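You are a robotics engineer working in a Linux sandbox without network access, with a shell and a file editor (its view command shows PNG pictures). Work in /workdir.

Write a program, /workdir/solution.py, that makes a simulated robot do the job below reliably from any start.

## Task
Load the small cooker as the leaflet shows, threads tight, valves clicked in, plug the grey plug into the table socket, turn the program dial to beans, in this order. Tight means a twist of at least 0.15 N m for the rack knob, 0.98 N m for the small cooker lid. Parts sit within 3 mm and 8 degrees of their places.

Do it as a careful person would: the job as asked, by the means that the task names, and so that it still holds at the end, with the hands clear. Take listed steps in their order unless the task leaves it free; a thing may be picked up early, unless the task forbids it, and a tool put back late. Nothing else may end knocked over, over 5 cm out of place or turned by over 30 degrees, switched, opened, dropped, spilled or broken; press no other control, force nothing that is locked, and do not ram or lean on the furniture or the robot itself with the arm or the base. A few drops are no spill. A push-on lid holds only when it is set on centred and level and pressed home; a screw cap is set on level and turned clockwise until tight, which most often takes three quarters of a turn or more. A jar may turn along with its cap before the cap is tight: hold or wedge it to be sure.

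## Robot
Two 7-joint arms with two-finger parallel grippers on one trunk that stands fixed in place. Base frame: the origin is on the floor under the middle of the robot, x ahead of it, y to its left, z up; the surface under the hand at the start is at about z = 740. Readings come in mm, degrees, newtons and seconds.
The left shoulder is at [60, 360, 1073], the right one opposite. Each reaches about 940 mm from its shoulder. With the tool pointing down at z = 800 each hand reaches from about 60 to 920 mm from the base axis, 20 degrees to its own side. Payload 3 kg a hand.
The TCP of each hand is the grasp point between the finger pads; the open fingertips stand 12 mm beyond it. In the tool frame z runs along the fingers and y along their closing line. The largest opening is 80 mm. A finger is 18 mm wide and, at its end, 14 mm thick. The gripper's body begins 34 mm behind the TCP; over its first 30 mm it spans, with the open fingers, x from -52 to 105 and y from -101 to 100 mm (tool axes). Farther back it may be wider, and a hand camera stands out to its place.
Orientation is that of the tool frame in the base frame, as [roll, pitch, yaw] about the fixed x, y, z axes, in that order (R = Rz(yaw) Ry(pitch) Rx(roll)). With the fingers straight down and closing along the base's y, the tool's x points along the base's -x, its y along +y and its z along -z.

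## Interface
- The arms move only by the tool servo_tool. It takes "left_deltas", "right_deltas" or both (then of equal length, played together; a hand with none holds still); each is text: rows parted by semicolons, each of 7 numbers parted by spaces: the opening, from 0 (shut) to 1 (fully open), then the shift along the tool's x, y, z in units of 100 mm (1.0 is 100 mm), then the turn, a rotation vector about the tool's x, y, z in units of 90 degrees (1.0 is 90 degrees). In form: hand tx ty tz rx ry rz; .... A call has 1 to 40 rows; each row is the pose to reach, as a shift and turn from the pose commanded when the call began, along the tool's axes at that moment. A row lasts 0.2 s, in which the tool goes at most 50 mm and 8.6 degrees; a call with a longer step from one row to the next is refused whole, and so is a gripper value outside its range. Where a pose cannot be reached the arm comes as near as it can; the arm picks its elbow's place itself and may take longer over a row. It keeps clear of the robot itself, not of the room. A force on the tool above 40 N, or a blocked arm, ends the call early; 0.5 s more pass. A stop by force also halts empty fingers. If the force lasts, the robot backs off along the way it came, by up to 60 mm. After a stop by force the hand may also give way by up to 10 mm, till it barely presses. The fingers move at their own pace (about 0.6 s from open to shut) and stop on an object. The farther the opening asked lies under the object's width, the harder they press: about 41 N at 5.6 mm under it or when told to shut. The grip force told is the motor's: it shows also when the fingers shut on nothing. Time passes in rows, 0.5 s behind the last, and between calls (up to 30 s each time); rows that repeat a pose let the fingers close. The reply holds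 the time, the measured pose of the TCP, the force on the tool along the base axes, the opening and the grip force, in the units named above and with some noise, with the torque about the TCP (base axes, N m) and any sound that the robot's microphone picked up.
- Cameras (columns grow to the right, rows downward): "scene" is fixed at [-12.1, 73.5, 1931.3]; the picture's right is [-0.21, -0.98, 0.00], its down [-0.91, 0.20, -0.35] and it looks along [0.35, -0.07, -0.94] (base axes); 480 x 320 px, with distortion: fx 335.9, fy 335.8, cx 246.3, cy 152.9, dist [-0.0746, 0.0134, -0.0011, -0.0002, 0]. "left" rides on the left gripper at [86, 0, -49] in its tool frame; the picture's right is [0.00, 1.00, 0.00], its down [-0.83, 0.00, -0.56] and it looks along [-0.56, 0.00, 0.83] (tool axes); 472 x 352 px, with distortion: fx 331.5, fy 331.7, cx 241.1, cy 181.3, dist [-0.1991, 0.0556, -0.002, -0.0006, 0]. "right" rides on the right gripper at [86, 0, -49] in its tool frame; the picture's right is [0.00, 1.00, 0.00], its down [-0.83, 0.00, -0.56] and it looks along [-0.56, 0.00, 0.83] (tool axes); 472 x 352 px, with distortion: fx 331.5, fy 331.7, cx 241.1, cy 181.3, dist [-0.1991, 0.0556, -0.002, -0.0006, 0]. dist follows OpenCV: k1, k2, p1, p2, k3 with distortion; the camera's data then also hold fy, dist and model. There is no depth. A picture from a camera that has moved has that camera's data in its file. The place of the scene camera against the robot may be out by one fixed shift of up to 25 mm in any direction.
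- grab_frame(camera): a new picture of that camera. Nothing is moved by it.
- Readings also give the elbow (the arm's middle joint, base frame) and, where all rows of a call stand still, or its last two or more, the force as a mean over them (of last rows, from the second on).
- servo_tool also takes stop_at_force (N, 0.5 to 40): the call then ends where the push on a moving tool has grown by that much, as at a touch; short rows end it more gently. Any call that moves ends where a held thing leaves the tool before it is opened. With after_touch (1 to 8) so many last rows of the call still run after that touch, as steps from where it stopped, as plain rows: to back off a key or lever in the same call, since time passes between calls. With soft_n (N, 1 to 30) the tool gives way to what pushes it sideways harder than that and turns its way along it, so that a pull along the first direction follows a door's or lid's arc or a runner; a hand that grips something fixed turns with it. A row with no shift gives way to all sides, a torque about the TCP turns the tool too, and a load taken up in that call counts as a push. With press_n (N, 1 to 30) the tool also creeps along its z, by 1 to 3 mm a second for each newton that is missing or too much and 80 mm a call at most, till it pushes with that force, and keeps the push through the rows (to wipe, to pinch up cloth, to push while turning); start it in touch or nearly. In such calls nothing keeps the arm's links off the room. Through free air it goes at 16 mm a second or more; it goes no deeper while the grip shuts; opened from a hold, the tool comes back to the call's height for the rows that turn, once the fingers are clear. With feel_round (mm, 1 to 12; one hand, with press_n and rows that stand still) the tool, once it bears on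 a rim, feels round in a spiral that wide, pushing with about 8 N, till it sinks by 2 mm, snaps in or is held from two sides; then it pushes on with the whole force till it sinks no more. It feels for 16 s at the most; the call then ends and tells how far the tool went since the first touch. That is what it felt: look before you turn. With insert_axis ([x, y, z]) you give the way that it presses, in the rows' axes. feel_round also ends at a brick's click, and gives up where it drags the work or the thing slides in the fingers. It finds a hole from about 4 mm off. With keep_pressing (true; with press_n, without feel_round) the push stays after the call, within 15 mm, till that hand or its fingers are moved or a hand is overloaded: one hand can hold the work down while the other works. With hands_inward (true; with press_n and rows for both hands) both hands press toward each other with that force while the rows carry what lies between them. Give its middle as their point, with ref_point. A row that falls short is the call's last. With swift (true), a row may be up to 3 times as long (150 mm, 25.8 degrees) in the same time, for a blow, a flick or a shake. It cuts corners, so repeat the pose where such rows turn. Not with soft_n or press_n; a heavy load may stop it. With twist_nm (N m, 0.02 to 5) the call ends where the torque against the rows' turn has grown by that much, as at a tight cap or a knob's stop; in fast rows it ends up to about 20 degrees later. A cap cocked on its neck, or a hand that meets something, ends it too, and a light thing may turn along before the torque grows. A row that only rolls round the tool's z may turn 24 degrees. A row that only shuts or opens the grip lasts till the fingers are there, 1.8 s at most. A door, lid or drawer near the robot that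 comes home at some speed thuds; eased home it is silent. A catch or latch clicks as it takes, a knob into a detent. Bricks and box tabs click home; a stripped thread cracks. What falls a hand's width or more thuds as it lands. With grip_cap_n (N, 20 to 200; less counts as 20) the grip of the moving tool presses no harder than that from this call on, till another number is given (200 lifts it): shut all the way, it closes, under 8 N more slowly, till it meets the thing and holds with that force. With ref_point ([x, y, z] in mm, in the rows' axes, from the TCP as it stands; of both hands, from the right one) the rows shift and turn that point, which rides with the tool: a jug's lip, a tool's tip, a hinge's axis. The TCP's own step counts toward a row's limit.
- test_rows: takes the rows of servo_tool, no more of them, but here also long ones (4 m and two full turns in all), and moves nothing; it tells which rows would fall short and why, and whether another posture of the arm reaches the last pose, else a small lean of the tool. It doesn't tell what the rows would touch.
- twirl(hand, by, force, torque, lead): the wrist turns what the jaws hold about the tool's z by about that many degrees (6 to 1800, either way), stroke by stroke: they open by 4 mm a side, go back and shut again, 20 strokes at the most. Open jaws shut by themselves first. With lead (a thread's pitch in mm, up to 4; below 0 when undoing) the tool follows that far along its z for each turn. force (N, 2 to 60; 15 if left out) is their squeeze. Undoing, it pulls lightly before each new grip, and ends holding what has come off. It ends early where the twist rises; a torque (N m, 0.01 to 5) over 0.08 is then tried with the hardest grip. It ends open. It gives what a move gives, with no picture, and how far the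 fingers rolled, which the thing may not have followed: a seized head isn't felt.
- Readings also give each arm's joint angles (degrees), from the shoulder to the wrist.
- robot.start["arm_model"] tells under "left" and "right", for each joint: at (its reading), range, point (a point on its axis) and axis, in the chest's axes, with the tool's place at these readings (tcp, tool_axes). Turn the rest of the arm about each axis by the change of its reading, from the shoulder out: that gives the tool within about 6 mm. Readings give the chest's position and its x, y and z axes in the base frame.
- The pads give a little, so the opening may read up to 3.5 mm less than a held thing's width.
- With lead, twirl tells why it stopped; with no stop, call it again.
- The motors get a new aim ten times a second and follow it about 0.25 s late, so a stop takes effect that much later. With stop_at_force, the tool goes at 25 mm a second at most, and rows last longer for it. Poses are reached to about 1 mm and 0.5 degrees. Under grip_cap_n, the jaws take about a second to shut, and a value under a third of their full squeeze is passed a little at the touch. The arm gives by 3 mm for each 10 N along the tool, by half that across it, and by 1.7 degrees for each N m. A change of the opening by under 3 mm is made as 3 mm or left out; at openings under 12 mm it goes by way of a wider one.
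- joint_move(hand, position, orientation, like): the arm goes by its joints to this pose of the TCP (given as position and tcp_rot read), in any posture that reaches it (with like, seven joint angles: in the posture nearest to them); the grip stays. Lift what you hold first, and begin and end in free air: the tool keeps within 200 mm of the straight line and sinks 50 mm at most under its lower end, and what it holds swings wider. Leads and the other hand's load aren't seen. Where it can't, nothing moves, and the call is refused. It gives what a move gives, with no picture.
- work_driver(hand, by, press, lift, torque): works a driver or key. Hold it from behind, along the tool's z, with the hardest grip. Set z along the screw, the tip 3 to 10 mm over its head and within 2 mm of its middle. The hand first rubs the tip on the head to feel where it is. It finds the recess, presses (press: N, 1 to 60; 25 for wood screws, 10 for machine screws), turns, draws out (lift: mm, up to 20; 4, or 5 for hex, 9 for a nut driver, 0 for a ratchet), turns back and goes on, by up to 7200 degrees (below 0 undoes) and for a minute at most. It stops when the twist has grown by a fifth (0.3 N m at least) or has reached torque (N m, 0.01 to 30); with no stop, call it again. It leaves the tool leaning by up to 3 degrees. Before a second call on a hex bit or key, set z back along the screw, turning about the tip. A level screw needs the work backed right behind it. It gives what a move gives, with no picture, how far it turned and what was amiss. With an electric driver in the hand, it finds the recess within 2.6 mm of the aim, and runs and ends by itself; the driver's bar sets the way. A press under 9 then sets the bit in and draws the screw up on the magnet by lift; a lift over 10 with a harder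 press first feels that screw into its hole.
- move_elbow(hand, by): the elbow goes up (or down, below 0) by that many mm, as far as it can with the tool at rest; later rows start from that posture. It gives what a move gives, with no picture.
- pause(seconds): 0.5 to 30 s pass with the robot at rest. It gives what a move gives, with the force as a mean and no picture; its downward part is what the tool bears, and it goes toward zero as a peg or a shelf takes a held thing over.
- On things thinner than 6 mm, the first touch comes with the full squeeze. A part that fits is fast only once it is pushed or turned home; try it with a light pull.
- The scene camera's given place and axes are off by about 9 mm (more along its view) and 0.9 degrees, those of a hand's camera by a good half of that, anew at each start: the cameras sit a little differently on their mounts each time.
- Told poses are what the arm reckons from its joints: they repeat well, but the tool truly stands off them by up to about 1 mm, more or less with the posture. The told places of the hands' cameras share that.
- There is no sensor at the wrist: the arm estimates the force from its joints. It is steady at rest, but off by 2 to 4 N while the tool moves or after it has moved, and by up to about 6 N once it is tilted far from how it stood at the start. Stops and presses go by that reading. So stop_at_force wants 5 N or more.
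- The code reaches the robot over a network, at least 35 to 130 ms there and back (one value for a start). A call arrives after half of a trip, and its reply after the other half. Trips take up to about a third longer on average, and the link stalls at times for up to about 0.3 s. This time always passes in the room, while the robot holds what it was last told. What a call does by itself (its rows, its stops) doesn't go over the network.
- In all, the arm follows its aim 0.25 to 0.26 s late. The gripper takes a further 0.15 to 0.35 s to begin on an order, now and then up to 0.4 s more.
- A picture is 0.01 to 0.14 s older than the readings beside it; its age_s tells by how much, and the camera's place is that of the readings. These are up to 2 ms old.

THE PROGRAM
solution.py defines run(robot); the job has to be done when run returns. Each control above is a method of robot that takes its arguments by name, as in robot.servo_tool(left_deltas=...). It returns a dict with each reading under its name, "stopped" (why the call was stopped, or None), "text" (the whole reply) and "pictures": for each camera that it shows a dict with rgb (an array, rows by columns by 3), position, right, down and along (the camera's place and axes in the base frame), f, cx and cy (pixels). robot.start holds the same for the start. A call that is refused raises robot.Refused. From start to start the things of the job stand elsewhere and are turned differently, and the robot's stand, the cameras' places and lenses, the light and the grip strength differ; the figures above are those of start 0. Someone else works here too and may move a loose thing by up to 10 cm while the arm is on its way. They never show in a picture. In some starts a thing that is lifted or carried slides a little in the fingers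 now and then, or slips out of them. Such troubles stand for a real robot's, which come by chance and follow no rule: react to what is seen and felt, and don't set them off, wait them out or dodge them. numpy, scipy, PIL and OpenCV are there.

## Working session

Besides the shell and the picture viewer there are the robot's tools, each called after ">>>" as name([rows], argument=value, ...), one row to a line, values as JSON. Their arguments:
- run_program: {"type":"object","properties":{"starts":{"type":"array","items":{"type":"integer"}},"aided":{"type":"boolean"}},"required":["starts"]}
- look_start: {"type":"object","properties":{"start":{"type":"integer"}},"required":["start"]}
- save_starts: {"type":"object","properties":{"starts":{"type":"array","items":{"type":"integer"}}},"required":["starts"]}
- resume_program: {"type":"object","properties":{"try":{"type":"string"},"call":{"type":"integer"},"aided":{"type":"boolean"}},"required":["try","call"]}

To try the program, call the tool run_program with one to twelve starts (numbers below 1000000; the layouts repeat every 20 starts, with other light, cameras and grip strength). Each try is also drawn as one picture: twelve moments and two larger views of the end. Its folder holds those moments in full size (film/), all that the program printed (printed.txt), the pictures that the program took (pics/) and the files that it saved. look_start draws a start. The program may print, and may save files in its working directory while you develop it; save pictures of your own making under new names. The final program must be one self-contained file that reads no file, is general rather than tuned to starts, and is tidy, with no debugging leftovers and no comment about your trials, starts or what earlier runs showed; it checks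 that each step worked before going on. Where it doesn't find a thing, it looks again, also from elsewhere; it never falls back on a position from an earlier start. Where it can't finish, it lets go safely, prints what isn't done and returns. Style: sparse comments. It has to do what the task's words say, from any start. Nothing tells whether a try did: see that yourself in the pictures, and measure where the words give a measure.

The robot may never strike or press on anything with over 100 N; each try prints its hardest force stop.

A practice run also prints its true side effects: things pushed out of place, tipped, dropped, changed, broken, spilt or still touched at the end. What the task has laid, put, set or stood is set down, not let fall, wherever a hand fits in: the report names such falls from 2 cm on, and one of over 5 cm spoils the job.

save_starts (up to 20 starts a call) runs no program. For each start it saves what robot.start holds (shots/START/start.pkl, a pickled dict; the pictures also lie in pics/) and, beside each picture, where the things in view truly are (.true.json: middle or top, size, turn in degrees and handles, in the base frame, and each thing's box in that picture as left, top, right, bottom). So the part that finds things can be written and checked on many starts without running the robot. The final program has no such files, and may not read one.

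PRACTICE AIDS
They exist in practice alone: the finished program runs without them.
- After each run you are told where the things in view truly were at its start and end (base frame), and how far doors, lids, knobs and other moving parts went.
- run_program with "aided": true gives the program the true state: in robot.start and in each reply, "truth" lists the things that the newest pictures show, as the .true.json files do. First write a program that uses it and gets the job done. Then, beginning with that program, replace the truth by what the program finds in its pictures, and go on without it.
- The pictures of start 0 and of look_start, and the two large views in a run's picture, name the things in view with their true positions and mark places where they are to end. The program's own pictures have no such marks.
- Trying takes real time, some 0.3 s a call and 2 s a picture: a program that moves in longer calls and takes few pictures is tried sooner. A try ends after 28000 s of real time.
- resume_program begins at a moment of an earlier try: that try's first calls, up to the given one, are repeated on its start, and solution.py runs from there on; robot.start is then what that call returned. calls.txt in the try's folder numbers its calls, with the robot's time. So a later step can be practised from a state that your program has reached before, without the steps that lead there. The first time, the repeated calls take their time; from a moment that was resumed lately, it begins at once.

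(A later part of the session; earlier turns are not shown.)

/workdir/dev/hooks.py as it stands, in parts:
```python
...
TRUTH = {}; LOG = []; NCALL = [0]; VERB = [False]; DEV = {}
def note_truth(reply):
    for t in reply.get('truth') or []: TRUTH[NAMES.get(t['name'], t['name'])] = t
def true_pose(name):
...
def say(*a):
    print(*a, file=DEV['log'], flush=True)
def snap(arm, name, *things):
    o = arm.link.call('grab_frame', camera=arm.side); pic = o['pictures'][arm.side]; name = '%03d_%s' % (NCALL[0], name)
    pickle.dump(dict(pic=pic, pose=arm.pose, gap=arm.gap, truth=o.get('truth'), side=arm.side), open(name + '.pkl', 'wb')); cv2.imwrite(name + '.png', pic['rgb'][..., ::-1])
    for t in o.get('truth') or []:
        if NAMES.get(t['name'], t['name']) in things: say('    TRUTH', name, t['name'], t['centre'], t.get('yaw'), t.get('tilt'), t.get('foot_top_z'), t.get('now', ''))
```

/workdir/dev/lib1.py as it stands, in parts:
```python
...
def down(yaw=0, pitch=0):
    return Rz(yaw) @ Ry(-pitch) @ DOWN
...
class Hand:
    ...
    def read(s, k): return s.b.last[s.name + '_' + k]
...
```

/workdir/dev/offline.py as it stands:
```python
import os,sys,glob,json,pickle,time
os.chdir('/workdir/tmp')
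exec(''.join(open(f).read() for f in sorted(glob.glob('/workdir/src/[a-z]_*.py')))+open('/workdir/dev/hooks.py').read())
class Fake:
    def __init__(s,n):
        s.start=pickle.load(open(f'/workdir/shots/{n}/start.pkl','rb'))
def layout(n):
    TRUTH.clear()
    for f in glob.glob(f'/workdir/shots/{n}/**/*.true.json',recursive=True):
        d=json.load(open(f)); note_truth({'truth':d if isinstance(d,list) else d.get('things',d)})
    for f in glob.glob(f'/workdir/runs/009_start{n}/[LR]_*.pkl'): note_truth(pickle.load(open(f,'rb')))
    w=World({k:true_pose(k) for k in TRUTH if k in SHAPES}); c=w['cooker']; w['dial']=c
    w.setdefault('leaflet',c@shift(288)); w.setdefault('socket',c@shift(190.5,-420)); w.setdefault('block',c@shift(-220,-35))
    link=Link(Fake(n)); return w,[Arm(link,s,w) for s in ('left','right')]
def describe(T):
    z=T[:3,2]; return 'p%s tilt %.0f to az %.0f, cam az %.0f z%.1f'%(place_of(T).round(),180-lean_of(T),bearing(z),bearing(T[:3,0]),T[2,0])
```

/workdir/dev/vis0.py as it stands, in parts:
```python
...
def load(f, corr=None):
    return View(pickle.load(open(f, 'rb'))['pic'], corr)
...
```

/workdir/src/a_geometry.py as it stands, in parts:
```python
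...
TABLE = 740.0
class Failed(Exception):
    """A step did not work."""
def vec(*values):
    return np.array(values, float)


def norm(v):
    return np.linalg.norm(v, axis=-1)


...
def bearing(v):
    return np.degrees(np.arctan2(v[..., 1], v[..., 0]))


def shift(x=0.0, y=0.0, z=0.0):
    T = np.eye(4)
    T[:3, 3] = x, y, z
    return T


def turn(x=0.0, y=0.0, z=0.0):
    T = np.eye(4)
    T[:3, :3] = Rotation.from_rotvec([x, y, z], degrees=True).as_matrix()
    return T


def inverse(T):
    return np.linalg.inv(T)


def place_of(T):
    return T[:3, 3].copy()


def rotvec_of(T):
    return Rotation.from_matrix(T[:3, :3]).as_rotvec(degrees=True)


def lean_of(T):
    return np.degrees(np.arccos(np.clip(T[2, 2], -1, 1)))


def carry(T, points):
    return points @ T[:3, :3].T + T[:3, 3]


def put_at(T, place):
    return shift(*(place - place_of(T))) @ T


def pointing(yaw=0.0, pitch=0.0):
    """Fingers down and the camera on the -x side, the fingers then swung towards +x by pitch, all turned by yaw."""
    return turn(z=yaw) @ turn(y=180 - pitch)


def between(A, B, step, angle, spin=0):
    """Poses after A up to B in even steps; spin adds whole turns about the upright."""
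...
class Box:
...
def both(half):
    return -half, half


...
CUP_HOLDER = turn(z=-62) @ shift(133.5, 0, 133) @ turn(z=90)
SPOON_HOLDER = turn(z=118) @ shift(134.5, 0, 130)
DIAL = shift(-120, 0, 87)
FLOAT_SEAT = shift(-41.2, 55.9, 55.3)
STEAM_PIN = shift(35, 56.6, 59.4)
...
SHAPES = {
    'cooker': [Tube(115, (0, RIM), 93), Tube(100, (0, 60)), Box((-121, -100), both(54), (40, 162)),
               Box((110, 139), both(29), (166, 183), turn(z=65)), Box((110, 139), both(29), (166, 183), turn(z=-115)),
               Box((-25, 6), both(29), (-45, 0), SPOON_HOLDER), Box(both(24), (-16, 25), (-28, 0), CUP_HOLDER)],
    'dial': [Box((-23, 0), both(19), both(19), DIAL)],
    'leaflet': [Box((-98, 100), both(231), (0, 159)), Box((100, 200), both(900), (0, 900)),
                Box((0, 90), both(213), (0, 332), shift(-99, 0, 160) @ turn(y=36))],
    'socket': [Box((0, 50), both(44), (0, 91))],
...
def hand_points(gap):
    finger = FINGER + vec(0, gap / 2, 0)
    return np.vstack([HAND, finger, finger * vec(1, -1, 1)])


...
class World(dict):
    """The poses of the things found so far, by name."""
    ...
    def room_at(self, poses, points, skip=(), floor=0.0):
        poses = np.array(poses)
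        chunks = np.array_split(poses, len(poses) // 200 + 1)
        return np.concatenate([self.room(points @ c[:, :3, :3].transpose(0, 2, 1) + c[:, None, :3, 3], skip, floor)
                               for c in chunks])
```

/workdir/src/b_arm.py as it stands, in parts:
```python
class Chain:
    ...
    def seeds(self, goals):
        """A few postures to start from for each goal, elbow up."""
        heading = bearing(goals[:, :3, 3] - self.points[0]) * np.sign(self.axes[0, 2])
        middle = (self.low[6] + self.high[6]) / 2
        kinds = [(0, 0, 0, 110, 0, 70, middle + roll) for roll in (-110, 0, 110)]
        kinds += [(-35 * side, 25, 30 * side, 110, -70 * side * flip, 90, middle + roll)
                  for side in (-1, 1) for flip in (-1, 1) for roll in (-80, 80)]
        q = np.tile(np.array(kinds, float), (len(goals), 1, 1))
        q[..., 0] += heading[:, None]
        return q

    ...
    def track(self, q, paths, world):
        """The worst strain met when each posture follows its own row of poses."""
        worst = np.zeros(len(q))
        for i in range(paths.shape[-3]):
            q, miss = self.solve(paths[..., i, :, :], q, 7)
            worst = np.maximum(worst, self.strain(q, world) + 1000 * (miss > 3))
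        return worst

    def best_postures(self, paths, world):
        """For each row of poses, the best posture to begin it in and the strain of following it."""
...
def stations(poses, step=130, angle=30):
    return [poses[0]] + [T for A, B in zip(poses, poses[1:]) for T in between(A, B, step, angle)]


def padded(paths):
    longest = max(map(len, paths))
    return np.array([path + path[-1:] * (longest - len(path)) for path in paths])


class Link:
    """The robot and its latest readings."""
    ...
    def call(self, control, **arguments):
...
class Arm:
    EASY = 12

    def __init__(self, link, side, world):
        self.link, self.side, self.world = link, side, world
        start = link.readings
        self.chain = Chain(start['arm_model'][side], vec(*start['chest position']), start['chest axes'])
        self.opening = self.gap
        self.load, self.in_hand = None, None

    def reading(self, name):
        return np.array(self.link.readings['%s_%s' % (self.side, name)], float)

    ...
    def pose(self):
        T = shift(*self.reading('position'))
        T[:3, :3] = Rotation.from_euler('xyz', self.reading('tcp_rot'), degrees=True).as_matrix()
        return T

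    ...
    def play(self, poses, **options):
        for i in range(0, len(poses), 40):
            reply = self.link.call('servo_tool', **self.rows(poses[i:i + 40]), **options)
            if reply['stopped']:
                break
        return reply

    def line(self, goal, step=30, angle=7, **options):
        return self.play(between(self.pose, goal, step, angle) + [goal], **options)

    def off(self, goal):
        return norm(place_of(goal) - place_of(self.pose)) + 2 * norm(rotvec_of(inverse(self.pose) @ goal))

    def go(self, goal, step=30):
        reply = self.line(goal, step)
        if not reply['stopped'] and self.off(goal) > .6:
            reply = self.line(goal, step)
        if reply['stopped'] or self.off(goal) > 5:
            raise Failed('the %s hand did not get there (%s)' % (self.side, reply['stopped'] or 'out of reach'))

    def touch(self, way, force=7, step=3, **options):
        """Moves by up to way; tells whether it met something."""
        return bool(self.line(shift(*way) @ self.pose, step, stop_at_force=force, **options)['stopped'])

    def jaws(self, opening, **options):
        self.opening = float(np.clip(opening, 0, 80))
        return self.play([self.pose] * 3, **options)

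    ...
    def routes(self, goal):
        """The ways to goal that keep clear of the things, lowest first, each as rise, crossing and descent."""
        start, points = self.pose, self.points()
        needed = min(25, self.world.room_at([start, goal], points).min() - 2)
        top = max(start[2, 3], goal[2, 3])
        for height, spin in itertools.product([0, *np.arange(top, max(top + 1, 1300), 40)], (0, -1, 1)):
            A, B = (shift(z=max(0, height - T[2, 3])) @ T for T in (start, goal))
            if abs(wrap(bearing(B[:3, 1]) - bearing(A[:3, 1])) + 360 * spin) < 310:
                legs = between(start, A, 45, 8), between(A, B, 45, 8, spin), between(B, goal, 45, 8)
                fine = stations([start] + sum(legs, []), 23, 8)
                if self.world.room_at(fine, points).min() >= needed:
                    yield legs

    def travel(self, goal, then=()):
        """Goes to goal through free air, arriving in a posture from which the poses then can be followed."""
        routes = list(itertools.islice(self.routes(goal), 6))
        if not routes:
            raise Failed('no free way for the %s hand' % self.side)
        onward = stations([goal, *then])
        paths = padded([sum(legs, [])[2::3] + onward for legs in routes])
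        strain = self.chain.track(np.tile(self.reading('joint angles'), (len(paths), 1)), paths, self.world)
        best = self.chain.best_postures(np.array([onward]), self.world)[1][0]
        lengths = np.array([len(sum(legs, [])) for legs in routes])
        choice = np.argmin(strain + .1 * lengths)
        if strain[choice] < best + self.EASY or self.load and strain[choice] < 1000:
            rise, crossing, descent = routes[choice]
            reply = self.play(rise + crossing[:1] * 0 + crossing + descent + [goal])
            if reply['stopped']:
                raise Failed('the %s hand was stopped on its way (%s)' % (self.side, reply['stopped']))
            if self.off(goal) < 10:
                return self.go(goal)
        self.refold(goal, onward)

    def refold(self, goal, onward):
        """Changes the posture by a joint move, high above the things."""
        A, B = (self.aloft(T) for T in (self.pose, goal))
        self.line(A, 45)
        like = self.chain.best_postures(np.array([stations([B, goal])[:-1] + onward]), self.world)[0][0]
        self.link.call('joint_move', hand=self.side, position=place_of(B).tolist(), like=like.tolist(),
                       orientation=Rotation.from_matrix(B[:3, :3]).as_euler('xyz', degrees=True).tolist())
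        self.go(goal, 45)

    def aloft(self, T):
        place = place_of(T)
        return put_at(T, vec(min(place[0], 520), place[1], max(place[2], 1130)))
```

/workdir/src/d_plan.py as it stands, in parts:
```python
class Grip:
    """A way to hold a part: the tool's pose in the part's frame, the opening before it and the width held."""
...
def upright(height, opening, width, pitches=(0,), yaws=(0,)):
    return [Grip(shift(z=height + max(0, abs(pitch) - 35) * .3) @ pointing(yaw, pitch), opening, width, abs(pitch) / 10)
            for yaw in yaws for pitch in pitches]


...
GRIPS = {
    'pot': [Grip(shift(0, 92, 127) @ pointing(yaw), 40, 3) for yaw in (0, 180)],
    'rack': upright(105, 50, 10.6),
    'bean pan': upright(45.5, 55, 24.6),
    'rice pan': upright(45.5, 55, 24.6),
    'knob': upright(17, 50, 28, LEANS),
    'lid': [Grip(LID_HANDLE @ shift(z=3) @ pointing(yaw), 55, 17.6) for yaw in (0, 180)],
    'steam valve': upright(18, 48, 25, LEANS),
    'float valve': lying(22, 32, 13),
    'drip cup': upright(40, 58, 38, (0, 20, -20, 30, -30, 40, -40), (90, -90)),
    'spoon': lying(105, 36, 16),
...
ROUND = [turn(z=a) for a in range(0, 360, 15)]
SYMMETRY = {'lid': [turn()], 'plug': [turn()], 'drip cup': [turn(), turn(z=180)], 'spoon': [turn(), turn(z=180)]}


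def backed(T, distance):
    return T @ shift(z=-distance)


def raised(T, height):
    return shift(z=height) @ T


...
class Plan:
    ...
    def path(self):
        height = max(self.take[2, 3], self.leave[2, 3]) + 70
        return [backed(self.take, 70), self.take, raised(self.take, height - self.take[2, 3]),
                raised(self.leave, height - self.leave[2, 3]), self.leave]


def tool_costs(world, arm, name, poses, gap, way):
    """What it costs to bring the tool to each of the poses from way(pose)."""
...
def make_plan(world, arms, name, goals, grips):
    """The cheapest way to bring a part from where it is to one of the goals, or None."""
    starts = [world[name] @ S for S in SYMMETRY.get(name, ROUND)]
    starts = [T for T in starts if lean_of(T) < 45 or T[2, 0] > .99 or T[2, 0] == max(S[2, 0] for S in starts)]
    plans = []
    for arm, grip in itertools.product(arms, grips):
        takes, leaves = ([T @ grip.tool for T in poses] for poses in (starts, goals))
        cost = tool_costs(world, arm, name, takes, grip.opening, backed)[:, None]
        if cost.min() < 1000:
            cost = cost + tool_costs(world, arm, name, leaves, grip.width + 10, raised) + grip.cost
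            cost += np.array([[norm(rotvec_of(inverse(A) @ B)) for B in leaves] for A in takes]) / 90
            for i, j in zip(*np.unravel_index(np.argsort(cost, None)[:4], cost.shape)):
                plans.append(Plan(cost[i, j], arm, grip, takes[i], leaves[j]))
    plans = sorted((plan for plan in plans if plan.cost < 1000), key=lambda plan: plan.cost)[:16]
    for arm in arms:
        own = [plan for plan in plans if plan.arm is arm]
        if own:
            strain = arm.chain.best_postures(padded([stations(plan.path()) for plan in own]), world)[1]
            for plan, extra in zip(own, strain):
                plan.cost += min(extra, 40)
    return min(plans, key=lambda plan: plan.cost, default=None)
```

```bash
cd /workdir
python - <<'E'
s=open('src/a_geometry.py').read()
s=s.replace("""    'leaflet': [Box((-98, 100), both(231), (0, 159)), Box((100, 200), both(900), (0, 900)),
""","""    'leaflet': [Box((-97, 100), both(230), (145, 159)), Box((-88, 100), both(223), (0, 145)),
                Box((100, 200), both(900), (0, 900)),
""")
open('src/a_geometry.py','w').write(s)
s=open('src/b_arm.py').read()
s=s.replace("""        q = np.tile(np.array(kinds, float), (len(goals), 1, 1))
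""","""        kinds += [(55 * side, -20, -75 * side, 150, -50 * side, 50, middle + roll) for side in (-1, 1) for roll in (-80, 80)]
        q = np.tile(np.array(kinds, float), (len(goals), 1, 1))
""")
s=s.replace("""        return ((12 / (margin + 2)) ** 2).sum(1) + (np.maximum(0, 50 - q[:, 3]) / 10) ** 2 \\
""","""        return ((20 / (margin + .5)) ** 2).clip(0, 200).sum(1) + (np.maximum(0, 50 - q[:, 3]) / 8) ** 2 \\
""")
s=s.replace("""        if not reply['stopped'] and self.off(goal) > .6:
""","""        if not reply['stopped'] and self.off(goal) > 2:
""")
a=s.index("    def travel("); 
s=s[:a]+'''    def travel(self, goal, then=()):
        """Goes to goal through free air, arriving in a posture from which the poses then can be followed."""
        routes = list(itertools.islice(self.routes(goal), 6))
        if not routes:
            raise Failed('no free way for the %s hand' % self.side)
        onward = stations([goal, *then])
        paths = padded([rows[1::2] + onward for rows in routes])
        strain = self.chain.track(np.tile(self.reading('joint angles'), (len(paths), 1)), paths, self.world)
        choice = np.argmin(strain + [.1 * len(rows) for rows in routes])
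        best = self.chain.best_postures(np.array([onward]), self.world)[1][0]
        if strain[choice] < (1000 if self.load else best + 12):
            reply = self.play(routes[choice] + [goal])
            if reply['stopped']:
                raise Failed('the %s hand was stopped on its way (%s)' % (self.side, reply['stopped']))
            if self.off(goal) < 10:
                return self.go(goal) if self.off(goal) > 2 else None
        self.refold(goal, onward)

    def refold(self, goal, onward):
        """Changes the posture by a joint move, high above the things."""
        A, B = (put_at(T, vec(min(T[0, 3], 520), T[1, 3], max(T[2, 3], 1190))) for T in (self.pose, goal))
        self.play(next(self.routes(A), [self.pose]))
        like = self.chain.best_postures(np.array([stations([B, goal])[:-1] + onward]), self.world)[0][0]
        self.link.call('joint_move', hand=self.side, position=place_of(B).tolist(), like=like.tolist(),
                       orientation=Rotation.from_matrix(B[:3, :3]).as_euler('xyz', degrees=True).tolist())
        self.play(next(self.routes(goal), [self.pose]))
        self.go(goal)

    def feel(self, way, force, width):
        """Feels round for the opening ahead and presses into it; tells whether something clicked."""
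        reply = self.play([self.pose] * 5, press_n=force, feel_round=width, insert_axis=self.in_tool(way))
        return clicked(reply)

    def press(self, way, force, rows=8):
        return clicked(self.play([self.pose] * rows, press_n=force, insert_axis=self.in_tool(way)))

    def in_tool(self, way):
        return (self.pose[:3, :3].T @ way).tolist()

    def short_of(self, goal, way):
        return (place_of(goal) - place_of(self.pose)) @ way


def clicked(reply):
    heard = [line for line in reply['text'].split('\\n') if line.startswith('heard')]
    return any(word in line for line in heard for word in ('snap', 'click'))
'''
s=s.replace("""                legs = between(start, A, 45, 8), between(A, B, 45, 8, spin), between(B, goal, 45, 8)
                fine = stations([start] + sum(legs, []), 23, 8)
                if self.world.room_at(fine, points).min() >= needed:
                    yield legs
""","""                rows = between(start, A, 45, 8) + [A] + between(A, B, 45, 8, spin) + [B] + between(B, goal, 45, 8)
                if self.world.room_at(stations([start] + rows, 23, 8), points).min() >= needed:
                    yield rows
""").replace("lowest first, each as rise, crossing and descent.","lowest first: up, across and down.").replace("    EASY = 12\n\n","")
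open('src/b_arm.py','w').write(s)
E
cat > src/e_job.py <<'E'


UP, DOWN = vec(0, 0, 1), vec(0, 0, -1)
HOVER = 70
# Heights over the cooker's foot at which the stacked parts sit.
SEATED = {'pot': 60, 'rack': 63, 'bean pan': 79, 'rice pan': 121, 'knob': 163, 'lid': 186}
SMALL = ('knob', 'steam valve', 'float valve', 'drip cup')


def about(frame, rotation, T):
    return frame @ rotation @ inverse(frame) @ T


def spins(name, T):
    return [T @ S for S in SYMMETRY.get(name, ROUND)]


def nearest(poses, T):
    return min(poses, key=lambda other: norm(rotvec_of(inverse(T) @ other)))


def aligned(name, T, like):
    """T turned about the part's own axis, as far as the part's symmetry allows, to be nearest to like."""
    if name in SYMMETRY:
        return nearest(spins(name, T), like)
    return T @ turn(z=bearing((inverse(T) @ like)[:3, 0]))


class Job:
    def __init__(self, robot):
        self.link, self.world = Link(robot), World()
        self.left, self.right = self.arms = [Arm(self.link, side, self.world) for side in ('left', 'right')]
        self.sight = Sight(self.link, self.world)
        self.done = []

    def park(self, arm):
        side = 1 if arm is self.left else -1
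        if arm.pose[1, 3] * side < 540 or arm.pose[2, 3] < 1100:
            arm.travel(shift(400, 600 * side, 1150) @ pointing(35 * side))

    def use(self, arm):
        self.park(self.right if arm is self.left else self.left)
        return arm

    def seat(self, name):
        return self.world['cooker'] @ shift(z=SEATED[name])

    # Taking hold of things

    def fetch(self, name, goals, grips=None):
        """Picks the part up with a grip that serves for one of the goals; returns the plan."""
        grips = grips or GRIPS[name]
        for _ in range(6):
            plan = make_plan(self.world, self.arms, name, goals, grips)
            if (plan is None or plan.cost > 30) and self.make_room(name, goals, grips, plan):
                continue
            if plan is None:
                raise Failed('there is no way to take the %s' % name)
            if self.take(name, plan):
                return plan
        raise Failed('the %s could not be picked up' % name)

    def take(self, name, plan):
        arm, grip = self.use(plan.arm), plan.grip
        arm.opening = grip.opening
        arm.travel(backed(plan.take, HOVER), plan.path()[1:])
        expected = plan.take @ inverse(grip.tool)
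        if not self.sight.refresh(arm, name):
            self.search(name)
            return False
        found = aligned(name, self.world[name], expected)
        if norm(place_of(found) - place_of(expected)) > 15 or norm(rotvec_of(inverse(expected) @ found)) > 12:
            return False
        take = found @ grip.tool
        if self.world.room_at([take], hand_points(grip.opening), [name], floor=15)[0] < 0:
            return False
        arm.go(backed(take, 32))
        arm.line(take, 5, stop_at_force=9)
        if arm.off(take) < 5:
            arm.jaws(0, grip_cap_n=25 if name == 'drip cup' else 200)
        if abs(arm.gap - grip.width) > 3:
            arm.jaws(grip.opening)
            arm.line(backed(take, HOVER), 20)
            return False
        arm.load, arm.width = name, arm.gap
        arm.in_hand = inverse(grip.tool) @ np.eye(4)
        del self.world[name]
        arm.play(way_out(self.world, arm))
        self.check_hold(arm)
        return True

    def check_hold(self, arm):
        if abs(arm.gap - arm.width) > 2:
            raise Failed('the %s has slipped' % arm.load)
        self.sight.check_load(arm)

    def let_go(self, arm, wider=14, way=None):
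        name, resting = arm.load, arm.load_pose
        arm.jaws(arm.gap + wider)
        arm.load, self.world[name] = None, resting
        arm.line(backed(arm.pose, HOVER) if way is None else shift(*way * HOVER) @ arm.pose, 25)

    def make_room(self, name, goals, grips, direct):
        """Moves the part to a free spot from which it is easier to take, or else a neighbour out of its way."""
        if name not in SMALL + ('spoon',):
            return False
        spots = free_spots(self.world, name)
        for spot in spots[:8]:
            later = make_plan(World(self.world, **{name: spot}), self.arms, name, goals, grips)
            if later and later.cost < 22:
                plan = make_plan(self.world, self.arms, name, spins(name, spot), loose_grips(name))
                if plan and plan.cost < (direct.cost - 8 if direct else 1000):
                    return self.move_aside(name, plan)
                if plan is None:
                    break
        neighbours = [other for other in SMALL if other != name and other in self.world and other not in self.done]
        neighbours.sort(key=lambda other: norm(place_of(self.world[other]) - place_of(self.world[name])))
        for other in neighbours if direct is None else ():
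            if norm(place_of(self.world[other]) - place_of(self.world[name])) < 150:
                far = [T for T in free_spots(self.world, other) if norm(place_of(T) - place_of(self.world[name])) > 200]
                plan = make_plan(self.world, self.arms, other, far[:16], loose_grips(other))
                if plan:
                    return self.move_aside(other, plan)
        return False

    def move_aside(self, name, plan):
        if self.take(name, plan):
            arm = plan.arm
            arm.travel(raised(plan.leave, 50), [plan.leave])
            self.check_hold(arm)
            arm.go(raised(plan.leave, 10))
            arm.touch(DOWN * 10.5, 6, 2)
            self.let_go(arm)
            self.sight.refresh(arm, name)
        return True

    def search(self, name):
        self.sight.refresh(self.left, name)

    # Putting them in

    def bring(self, name, goal, entry, grips=None, way=DOWN, goals=None):
        """Fetches the part and holds it entry mm short of goal(); returns the arm and the tool's pose at the goal."""
        plan = self.fetch(name, goals or spins(name, goal()), grips)
        arm = plan.arm
        arm.travel(shift(*-way * (entry + 25)) @ plan.leave, [plan.leave])
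        self.check_hold(arm)
        home = aligned(name, goal(), plan.leave @ arm.in_hand) if goals is None else plan.leave @ inverse(plan.grip.tool)
        home = home @ inverse(arm.in_hand)
        arm.go(shift(*-way * entry) @ home)
        return arm, home

    def lower(self, arm, home, slack, width, force=8):
        """Lowers the load to home, feeling round where it lands on an edge."""
        for _ in range(3):
            arm.touch(DOWN * (arm.short_of(home, DOWN) + 8), force, 5)
            if arm.short_of(home, DOWN) < slack:
                return
            arm.feel(DOWN, 10, width)
            if arm.short_of(home, DOWN) < slack:
                return
        raise Failed('the %s does not go in' % arm.load)

    def confirm(self, arm, name, goal, tolerance=3):
        self.world[name] = goal
        self.sight.refresh(arm, name)
        say('CONFIRM', name, place_of(self.world[name]) - place_of(goal))

    def load_pot(self):
        arm, home = self.bring('pot', lambda: raised(self.seat('pot'), 10), 125)
        self.lower(arm, home, 6, 6, 10)
        self.let_go(arm, 26, UP)
        self.confirm(arm, 'pot', self.seat('pot'))

    def load_rack(self):
        goals = [self.seat('rack') @ turn(z=a) for a in (30, 150, 270)]
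        arm, home = self.bring('rack', None, 150, goals=goals)
        self.lower(arm, home, 6, 3)
        self.let_go(arm, 30)
        self.confirm(arm, 'rack', self.seat('rack'))

    def on_post(self, name):
        return put_at(self.seat(name), vec(*self.world['rack'][:2, 3], self.seat(name)[2, 3]))

    def load_pan(self, name):
        arm, home = self.bring(name, lambda: self.on_post('rice pan'), 86)
        self.lower(arm, home, 6, 5)
        self.let_go(arm, 25)
        self.confirm(arm, name, self.on_post(name))

    def screw_knob(self):
        arm, home = self.bring('knob', lambda: self.on_post('knob'), 18, GRIPS['knob'][:1])
        arm.touch(DOWN * 20, 6, 2)
        say('knob short', arm.short_of(home, DOWN))
        for _ in range(3):
            reply = self.link.call('twirl', hand=arm.side, by=1200, force=20, torque=.25, lead=1)
            arm.opening = arm.gap
            self.sight.refresh(arm, 'rack')
            if reply['stopped']:
                break
        self.let_go(arm)
        self.confirm(arm, 'knob', self.on_post('knob'))

    def lock_lid(self):
        arm, home = self.bring('lid', lambda: self.seat('lid') @ turn(z=-54), 22)
        self.lower(arm, home, 5, 5, 14)
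        axis = shift(*place_of(self.world['cooker']))
        rest = arm.reading('moment')[2]
        for stroke in (30, 10, 5, 5, 4, 4, 4):
            rows = [about(axis, turn(z=-a), arm.pose) for a in np.linspace(0, stroke, stroke // 3 + 2)[1:]]
            arm.play(rows + rows[-1:] * 3, press_n=16)
            if arm.reading('moment')[2] - rest > 1.35:
                break
        self.let_go(arm, 30)
        self.confirm(arm, 'lid', self.seat('lid') @ turn(z=-90))

    def fit_steam_valve(self):
        goal = lambda: self.world['lid'] @ STEAM_PIN @ shift(z=-11.5)
        arm, home = self.bring('steam valve', goal, 17)
        arm.touch(DOWN * 18, 6, 2)
        say('steam click', arm.feel(DOWN, 22, 3))
        self.let_go(arm, 14, UP)
        self.confirm(arm, 'steam valve', goal())

    def fit_float_valve(self):
        goal = lambda: self.world['lid'] @ FLOAT_SEAT @ shift(z=-10)
        arm, home = self.bring('float valve', goal, 15)
        arm.touch(DOWN * 14, 5, 2)
        if arm.short_of(home, DOWN) > 6:
            say('float click', arm.feel(DOWN, 10, 3))
        self.let_go(arm, 12, UP)
        self.confirm(arm, 'float valve', goal())
        options = [goal() @ S @ shift(0, 7, 24 + 12) @ pointing() for S in ROUND]
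        top = options[np.argmin(tool_costs(self.world, arm, 'float valve', options, 0, raised))]
        arm.opening = 0
        arm.travel(raised(top, 30), [top])
        arm.go(raised(top, 12))
        arm.touch(DOWN * 16, 6, 2)
        say('float click', arm.press(DOWN, 22))
        arm.line(raised(arm.pose, HOVER), 25)
        self.confirm(arm, 'float valve', goal())

    def stow_cup(self):
        goal = lambda: self.world['cooker'] @ CUP_HOLDER @ shift(z=-20)
        arm, home = self.bring('drip cup', goal, 28)
        self.lower(arm, home, 10, 3, 6)
        self.let_go(arm)
        self.confirm(arm, 'drip cup', goal())

    def stow_spoon(self):
        goal = lambda: self.world['cooker'] @ SPOON_HOLDER @ shift(z=-45)
        arm, home = self.bring('spoon', goal, 53)
        self.lower(arm, home, 15, 4, 6)
        self.let_go(arm)
        self.confirm(arm, 'spoon', goal())

    def plug_in(self):
        goal = lambda: self.world['socket'] @ shift(-3, 0, 34.8)
        way = self.world['socket'][:3, 0]
        arm, home = self.bring('plug', goal, 26, way=way)
        arm.touch(way * 28, 7, 2)
        say('plug click', arm.feel(way, 30, 3))
        self.let_go(arm, 18)
        self.confirm(arm, 'plug', goal())

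    def set_dial(self):
        arm = self.use(self.right)
        pivot = self.world['cooker'] @ DIAL

        def tool(roll, back=0):
            return pivot @ turn(x=roll) @ shift(-20 - back) @ pointing(180, -75)

        arm.opening = 55
        arm.travel(tool(0, 50), [tool(-40), tool(40)])
        for first, last, opening in [(-30, 42, 55), (-48, 42, 36), (-48, 6, 55)]:
            arm.opening = opening
            arm.go(tool(first, 26))
            arm.line(tool(first), 5, stop_at_force=8)
            arm.jaws(0, grip_cap_n=20)
            arm.line(tool(last), 5, 5)
            arm.jaws(opening)
            arm.line(tool(last, 26), 10)
        arm.go(tool(0, 60))
        self.sight.refresh(arm, 'dial')

    def steps(self):
        return [('pot', self.load_pot), ('rack', self.load_rack),
                ('bean pan', lambda: self.load_pan('bean pan')), ('rice pan', lambda: self.load_pan('rice pan')),
                ('knob', self.screw_knob), ('lid', self.lock_lid), ('steam valve', self.fit_steam_valve),
                ('float valve', self.fit_float_valve), ('drip cup', self.stow_cup), ('spoon', self.stow_spoon),
                ('plug', self.plug_in), ('dial', self.set_dial)]
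E
cat >> src/d_plan.py <<'E'


def loose_grips(name):
    """Grips that only have to move a part across the table."""
    if name in ('float valve', 'spoon'):
        middle, opening, width = {'float valve': (17, 32, 13), 'spoon': (92, 36, 16)}[name]
        flat = shift(-7, 0, middle) @ turn(y=90)
        grips = [Grip(flat @ shift(z=14.5 + abs(pitch) / 18) @ turn(z=yaw) @ shift(-4 * np.sign(pitch)) @ pointing(0, pitch),
                      opening, width, abs(pitch) / 15) for yaw in (0, 180) for pitch in (0, 25, -20, -35)]
        if name == 'float valve':
            grips += [Grip(flat @ shift(5, 0, 14.5 + abs(pitch) / 18) @ turn(z=yaw) @ shift(-4 * np.sign(pitch))
                           @ pointing(0, pitch), 42, 22.5, 6) for yaw in (90, -90) for pitch in (0, 25, -20, -35)]
        return grips
    if name == 'drip cup':
        pitches = (0, 25, -25, -45)
        return upright(34, 58, 38, pitches, (90, -90)) + upright(34, 42, 23, pitches, (0, 180))
    return GRIPS[name]


def free_spots(world, name):
    """Poses for the part on open stretches of the table before the cooker, the roomiest first."""
    cooker = place_of(world['cooker'])
    places = [vec(x, cooker[1] + y, TABLE) for x in np.arange(340, cooker[0] + 21, 40) for y in range(-330, 331, 30)]
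    column = np.array([[0, 0, z] for z in (10, 60, 120, 180)], float)
    room = world.room(np.array(places)[:, None] + column, [name], floor=1000, far=150)
    order = np.argsort(-room + [abs(place[0] - 440) / 8 + abs(abs(place[1]) - 200) / 8 for place in places])
    lie = {'float valve': shift(z=7) @ turn(y=-90) @ shift(z=-12), 'spoon': shift(z=7) @ turn(y=-90) @ shift(z=-85)}
    yaws = {'float valve': (0, 90, -90, 180), 'spoon': (0, -45, 45), 'drip cup': (0, 90)}.get(name, (0,))
    least = 110 if name == 'spoon' else 70
    return [shift(*places[i]) @ turn(z=yaw) @ lie.get(name, np.eye(4)) for i in order if room[i] > least for yaw in yaws]


def way_out(world, arm):
    """Rows that lift the load, first sliding it aside if something hangs over it."""
    start, points = arm.pose, arm.points()
    ways = [[start, backed(start, 60)], [start, raised(start, 60)]]
    for distance, heading in itertools.product((10, 20, 35), range(0, 360, 30)):
        aside = shift(*carry(turn(z=heading), vec(distance, 0, 2))) @ start
        ways.append([aside, raised(aside, 60)])
    begun = min(2, world.room_at([start], points, floor=1000)[0] - 2.5)

    def worth(way):
        slide, rise = (world.room_at(between(A, B, 8, 8), points, floor=1000).min() for A, B in zip([start] + way, way))
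        return min(rise, 9) - norm(place_of(way[0]) - place_of(start)) / 8 - 100 * (slide < begun)

    first, second = ways[0] if worth(ways[0]) >= 9 else max(ways, key=worth)
    return between(start, first, 8, 8) + [first] + between(first, second, 15, 8) + [second]
E
python - <<'E'
s=open('/workdir/src/d_plan.py').read()
s=s.replace("""SYMMETRY = {'lid': [turn()], 'plug': [turn()], 'drip cup': [turn(), turn(z=180)], 'spoon': [turn(), turn(z=180)]}""",
"""SYMMETRY = {'lid': [turn()], 'plug': [turn()], 'drip cup': [turn(), turn(z=180)], 'spoon': [turn(), turn(z=180)],
            'rack': [turn(), turn(z=120), turn(z=240)]}""")
s=s.replace("'rack': upright(105, 50, 10.6),","'rack': upright(105, 50, 10.6, yaws=range(0, 120, 20)),")
s=s.replace("""    starts = [world[name] @ S for S in SYMMETRY.get(name, ROUND)]
    starts = [T for T in starts if lean_of(T) < 45 or T[2, 0] > .99 or T[2, 0] == max(S[2, 0] for S in starts)]
""","""    starts = spins(name, world[name])
""")
s=s.replace('''def backed(T, distance):''','''def spins(name, T):
    """The poses in which the part looks as it does in T; one that lies keeps its x up."""
    return [T @ S for S in SYMMETRY.get(name, ROUND)] if lean_of(T) < 45 else [T]


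def backed(T, distance):''')
open('/workdir/src/d_plan.py','w').write(s)
s=open('/workdir/src/e_job.py').read()
s=s.replace('''def spins(name, T):
    return [T @ S for S in SYMMETRY.get(name, ROUND)]


''','')
s=s.replace("if name in SYMMETRY:\n        return nearest","if name in SYMMETRY or lean_of(T) > 45:\n        return nearest")
s=s.replace("""        goals = [self.seat('rack') @ turn(z=a) for a in (30, 150, 270)]
        arm, home = self.bring('rack', None, 150, goals=goals)
""","""        arm, home = self.bring('rack', lambda: self.seat('rack') @ turn(z=30), 150)
""").replace(", way=DOWN, goals=None):",", way=DOWN):").replace("goals or spins(name, goal())","spins(name, goal())").replace(""" if goals is None else plan.leave @ inverse(plan.grip.tool)
        home = home @ inverse(arm.in_hand)""",""" @ inverse(arm.in_hand)""")
open('/workdir/src/e_job.py','w').write(s)
E
cat > dev/x2.py <<'E'
class Sight:
    def __init__(s, link, world): s.link, s.world = link, world
    def refresh(s, arm, name):
        snap(arm, name[:5] + '_look', name, 'cooker' if name in ('lid', 'dial') else '', 'knob' if name == 'rack' else '')
        for k in list(s.world):
            if k in TRUTH and k not in ('dial',):
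                T = true_pose(k)
                if k != name and norm(place_of(T) - place_of(s.world[k])) > 6: say('MOVED', k, place_of(T) - place_of(s.world[k]))
                s.world[k] = T
        return True
    def check_load(s, arm):
        snap(arm, arm.load[:5] + '_held', arm.load)
        t = TRUTH[arm.load]; say('   expected foot', place_of(arm.load_pose), 'true foot', place_of(true_pose(arm.load)))
_take = Job.take
def take(s, name, p):
    say('PLAN', name, p.arm.side, '%.1f' % p.cost, place_of(p.take), place_of(p.leave), round(180 - lean_of(p.take))); r = _take(s, name, p)
    if not r: say('TAKE FAILED')
    return r
Job.take = take
def run(robot):
    note_truth(robot.start); j = Job(robot); w = j.world
    def sync():
        for k in TRUTH:
            if k in SHAPES: w[k] = true_pose(k)
    sync(); c = w['cooker']; w.update(dial=c, leaflet=c @ shift(288), socket=c @ shift(190.5, -420), block=c @ shift(-220, -35))
    try:
        j.use(j.left).travel(shift(400, 130, 1200) @ pointing(0, -25)); snap(j.left, 'over'); sync()
        for name, step in j.steps():
            say('STEP', name)
            try: step(); j.done.append(name)
            except Failed as e:
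                say('FAILED', name, e); print('FAILED', name, e)
                for a in j.arms:
                    if a.load:
                        snap(a, 'fail', a.load); j.let_go(a)
                if name in ('pot', 'rack', 'lid'): break
        for a in j.arms: j.park(a)
    finally:
        pickle.dump(LOG, open('calls.pkl', 'wb'))
E
cat > dev/t9.py <<'E'
exec(open('/workdir/dev/offline.py').read())
for n in map(int,sys.argv[1:]):
    w,arms=layout(n); c=w['cooker']; print('start',n,place_of(c))
    lid=c@shift(z=186)@turn(z=-90)
    goals={'pot':c@shift(z=70),'rack':c@shift(z=63)@turn(z=30),'bean pan':c@shift(z=121),'rice pan':c@shift(z=121),'knob':c@shift(z=163),'lid':lid@turn(z=36),'steam valve':lid@STEAM_PIN@shift(z=-12),'float valve':lid@FLOAT_SEAT@shift(z=-10),'drip cup':c@CUP_HOLDER@shift(z=-20),'spoon':c@SPOON_HOLDER@shift(z=-45),'plug':w['socket']@shift(-3,0,35)}
    for name,g in goals.items():
        if name not in w: continue
        t=time.time(); grips=GRIPS[name][:1] if name=='knob' else GRIPS[name]
        p=make_plan(w,arms,name,spins(name,g),grips)
        if not p or p.cost>22:
          print('  %-11s %.1fs'%(name,time.time()-t),p and '%s c%.1f  %s -> %s'%(p.arm.side,p.cost,describe(p.take),describe(p.leave)))
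          if name in SMALL+('spoon',):
            sp=free_spots(w,name); p=make_plan(w,arms,name,[T for s in sp[:3] for T in spins(name,s)],loose_grips(name)); print('      aside',p and '%s c%.1f  %s -> %s'%(p.arm.side,p.cost,describe(p.take),describe(p.leave)))
        w[name]=lid if name=='lid' else g if name not in ('pot','rack','bean pan','rice pan') else c@shift(z={'pot':60,'rack':63,'bean pan':79,'rice pan':121}[name])
E
python dev/t9.py 0 1 2 3 4 5 6 7 8 9 >tmp/o1.txt & python dev/t9.py 10 11 12 13 14 15 16 17 18 19 > tmp/o2.txt; wait; cat tmp/o1.txt tmp/o2.txt | cut -c1-150
```

```text
start 0 [490.  26. 740.]
  pot         0.4s None
  bean pan    0.2s None
  rice pan    0.2s None
  knob        0.1s None
      aside left c8.5  p[299.  43. 757.] tilt 15 to az 14, cam az -166 z-0.3 -> p[460. 326. 757.] tilt 15 to az 0, cam az 180 z-0.3
start 1 [540. -24. 740.]
  pot         0.4s None
  bean pan    0.2s None
  rice pan    0.2s None
  steam valve 0.5s None
      aside None
  float valve 0.0s None
      aside left c6.5  p[334.  86. 756.] tilt 20 to az -98, cam az -98 z0.3 -> p[419. 246. 756.] tilt 20 to az 180, cam az 180 z0.3
start 2 [590. -74. 740.]
  pot         0.4s None
  bean pan    0.2s None
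  rice pan    0.2s None
start 3 [ 490. -124.  740.]
  pot         0.4s None
  bean pan    0.2s None
  rice pan    0.2s None
  lid         0.1s right c41.5  p[ 335. -446.  824.] tilt 0 to az 126, cam az -54 z-0.0 -> p[ 480. -131. 1010.] tilt 0 to az 126, cam az -54 z-0.0
  drip cup    0.1s None
      aside left c5.9  p[332. -34. 774.] tilt 0 to az -10, cam az 170 z-0.0 -> p[460. 206. 774.] tilt 0 to az 0, cam az 180 z-0.0
start 4 [540. -24. 740.]
  pot         0.4s None
  bean pan    0.2s None
  rice pan    0.2s None
  steam valve 1.1s right c48.7  p[377. -13. 764.] tilt 55 to az -1, cam az -1 z0.8 -> p[597. -59. 997.] tilt 55 to az 120, cam az 120 z0.8
      aside left c9.1  p[377. -13. 764.] tilt 55 to az -1, cam az -1 z0.8 -> p[460. 276. 764.] tilt 55 to az 60, cam az 60 z0.8
  drip cup    0.7s right c28.4  p[ 329. -145.  780.] tilt 30 to az 85, cam az -95 z-0.5 -> p[ 603. -142.  893.] tilt 30 to az 118, cam az -62 z-0.5
      aside left c6.9  p[ 329. -145.  774.] tilt 0 to az -5, cam az 175 z-0.0 -> p[420. 246. 774.] tilt 0 to az 0, cam az 180 z-0.0
start 5 [640. -24. 740.]
  pot         0.3s None
  bean pan    0.2s None
  rice pan    0.2s None
start 6 [540. -24. 740.]
  pot         0.4s None
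  bean pan    0.2s None
  rice pan    0.2s None
  drip cup    0.8s right c26.8  p[ 379. -167.  780.] tilt 30 to az 33, cam az -147 z-0.5 -> p[ 603. -142.  893.] tilt 30 to az 118, cam az -62 z-0.5
      aside left c9.0  p[ 379. -167.  774.] tilt 0 to az 33, cam az -147 z-0.0 -> p[420. 246. 774.] tilt 0 to az 90, cam az -90 z-0.0
start 7 [590. -24. 740.]
  pot         0.4s None
  bean pan    0.2s None
  rice pan    0.2s None
  drip cup    0.1s None
      aside left c14.4  p[428. -15. 777.] tilt 45 to az 1, cam az 1 z0.7 -> p[420. 246. 777.] tilt 45 to az 180, cam az 180 z0.7
start 8 [490. -24. 740.]
  pot         0.4s None
  bean pan    0.2s None
  rice pan    0.2s None
  knob        0.1s None
      aside left c12.1  p[328. -71. 757.] tilt 15 to az -1, cam az 179 z-0.3 -> p[460. 276. 757.] tilt 15 to az -15, cam az 165 z-0.3
  float valve 0.3s None
      aside left c7.5  p[ 226. -152.  754.] tilt 0 to az -37, cam az 143 z-0.0 -> p[460. 271. 754.] tilt 0 to az -90, cam az 90 z-0.0
  spoon       0.2s right c48.1  p[ 350. -554.  756.] tilt 28 to az -15, cam az 165 z-0.5 -> p[422. 103. 930.] tilt 62 to az -62, cam az -62 z0.9
      aside right c51.7  p[ 358. -556.  756.] tilt 20 to az -15, cam az -15 z0.3 -> p[449. 276. 756.] tilt 20 to az -0, cam az -0 z0.3
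start 9 [490. -74. 740.]
  pot         0.4s None
  bean pan    0.2s None
  rice pan    0.2s None
  lid         0.2s left c57.5  p[ 335. -396.  824.] tilt 0 to az -54, cam az 126 z-0.0 -> p[ 480.  -81. 1010.] tilt 0 to az -54, cam az 126 z-0.0
start 10 [590. -74. 740.]
  pot         0.5s None
  bean pan    0.2s None
  rice pan    0.2s None
  drip cup    0.1s None
      aside left c12.7  p[422. -60. 777.] tilt 45 to az -8, cam az -8 z0.7 -> p[460. 196. 777.] tilt 45 to az -0, cam az -0 z0.7
start 11 [540. -24. 740.]
  pot         0.4s None
  bean pan    0.2s None
  rice pan    0.2s None
  knob        0.1s None
      aside left c10.0  p[371. -11. 763.] tilt 55 to az -11, cam az -11 z0.8 -> p[340. 186. 763.] tilt 55 to az 75, cam az 75 z0.8
  drip cup    0.1s None
      aside left c6.5  p[ 364. -109.  774.] tilt 0 to az 4, cam az -176 z-0.0 -> p[420. 246. 774.] tilt 0 to az -0, cam az 180 z-0.0
start 12 [640.  26. 740.]
  pot         0.3s None
  bean pan    0.2s None
  rice pan    0.2s None
  drip cup    0.3s right c50.5  p[473. -62. 782.] tilt 40 to az -15, cam az -15 z0.6 -> p[703. -92. 894.] tilt 40 to az 118, cam az 118 z0.6
      aside right c5.7  p[473. -62. 774.] tilt 25 to az 75, cam az -105 z-0.4 -> p[ 460. -214.  774.] tilt 25 to az 180, cam az -0 z-0.4
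  spoon       0.2s right c31.3  p[ 459. -481.  756.] tilt 28 to az -6, cam az 174 z-0.5 -> p[572. 153. 930.] tilt 62 to az -62, cam az -62 z0.9
      aside right c3.2  p[ 476. -483.  756.] tilt 20 to az 174, cam az 174 z0.3 -> p[ 417. -214.  756.] tilt 20 to az 180, cam az 180 z0.3
start 13 [540. -24. 740.]
  pot         0.4s None
  bean pan    0.2s None
  rice pan    0.2s None
start 14 [490. -74. 740.]
  pot         0.4s None
  bean pan    0.2s None
  rice pan    0.2s None
  knob        0.0s None
      aside left c5.6  p[317. -18. 757.] tilt 15 to az -4, cam az 176 z-0.3 -> p[460. 226. 757.] tilt 15 to az -15, cam az 165 z-0.3
  lid         0.1s right c28.2  p[ 353. -410.  824.] tilt 0 to az 90, cam az -90 z-0.0 -> p[ 480.  -81. 1010.] tilt 0 to az 126, cam az -54 z-0.0
  float valve 0.1s None
      aside left c5.8  p[227. -72. 754.] tilt 0 to az -177, cam az 3 z-0.0 -> p[460. 231. 754.] tilt 0 to az -90, cam az 90 z-0.0
start 15 [540. -24. 740.]
  pot         0.4s None
  bean pan    0.2s None
  rice pan    0.2s None
  spoon       0.2s right c51.0  p[ 320. -537.  756.] tilt 35 to az 3, cam az 3 z0.6 -> p[472. 103. 930.] tilt 55 to az -62, cam az 118 z-0.8
      aside right c13.0  p[ 337. -536.  756.] tilt 20 to az -177, cam az -177 z0.3 -> p[418. 244. 756.] tilt 20 to az -135, cam az -135 z0.3
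start 16 [ 590. -124.  740.]
  pot         0.4s None
  bean pan    0.2s None
  rice pan    0.2s None
start 17 [540.  26. 740.]
  pot         0.4s None
  bean pan    0.2s None
  rice pan    0.2s None
start 18 [540. -24. 740.]
  pot         0.4s None
  bean pan    0.2s None
  rice pan    0.2s None
  drip cup    0.1s None
      aside left c5.1  p[430. 170. 774.] tilt 0 to az -67, cam az 113 z-0.0 -> p[420. 246. 774.] tilt 0 to az -90, cam az 90 z-0.0
start 19 [590.  26. 740.]
  pot         0.4s None
  bean pan    0.2s None
  rice pan    0.2s None
  float valve 0.0s None
      aside right c8.7  p[431. -25. 756.] tilt 25 to az 31, cam az -149 z-0.4 -> p[ 420. -213.  756.] tilt 25 to az 90, cam az -90 z-0.4
```

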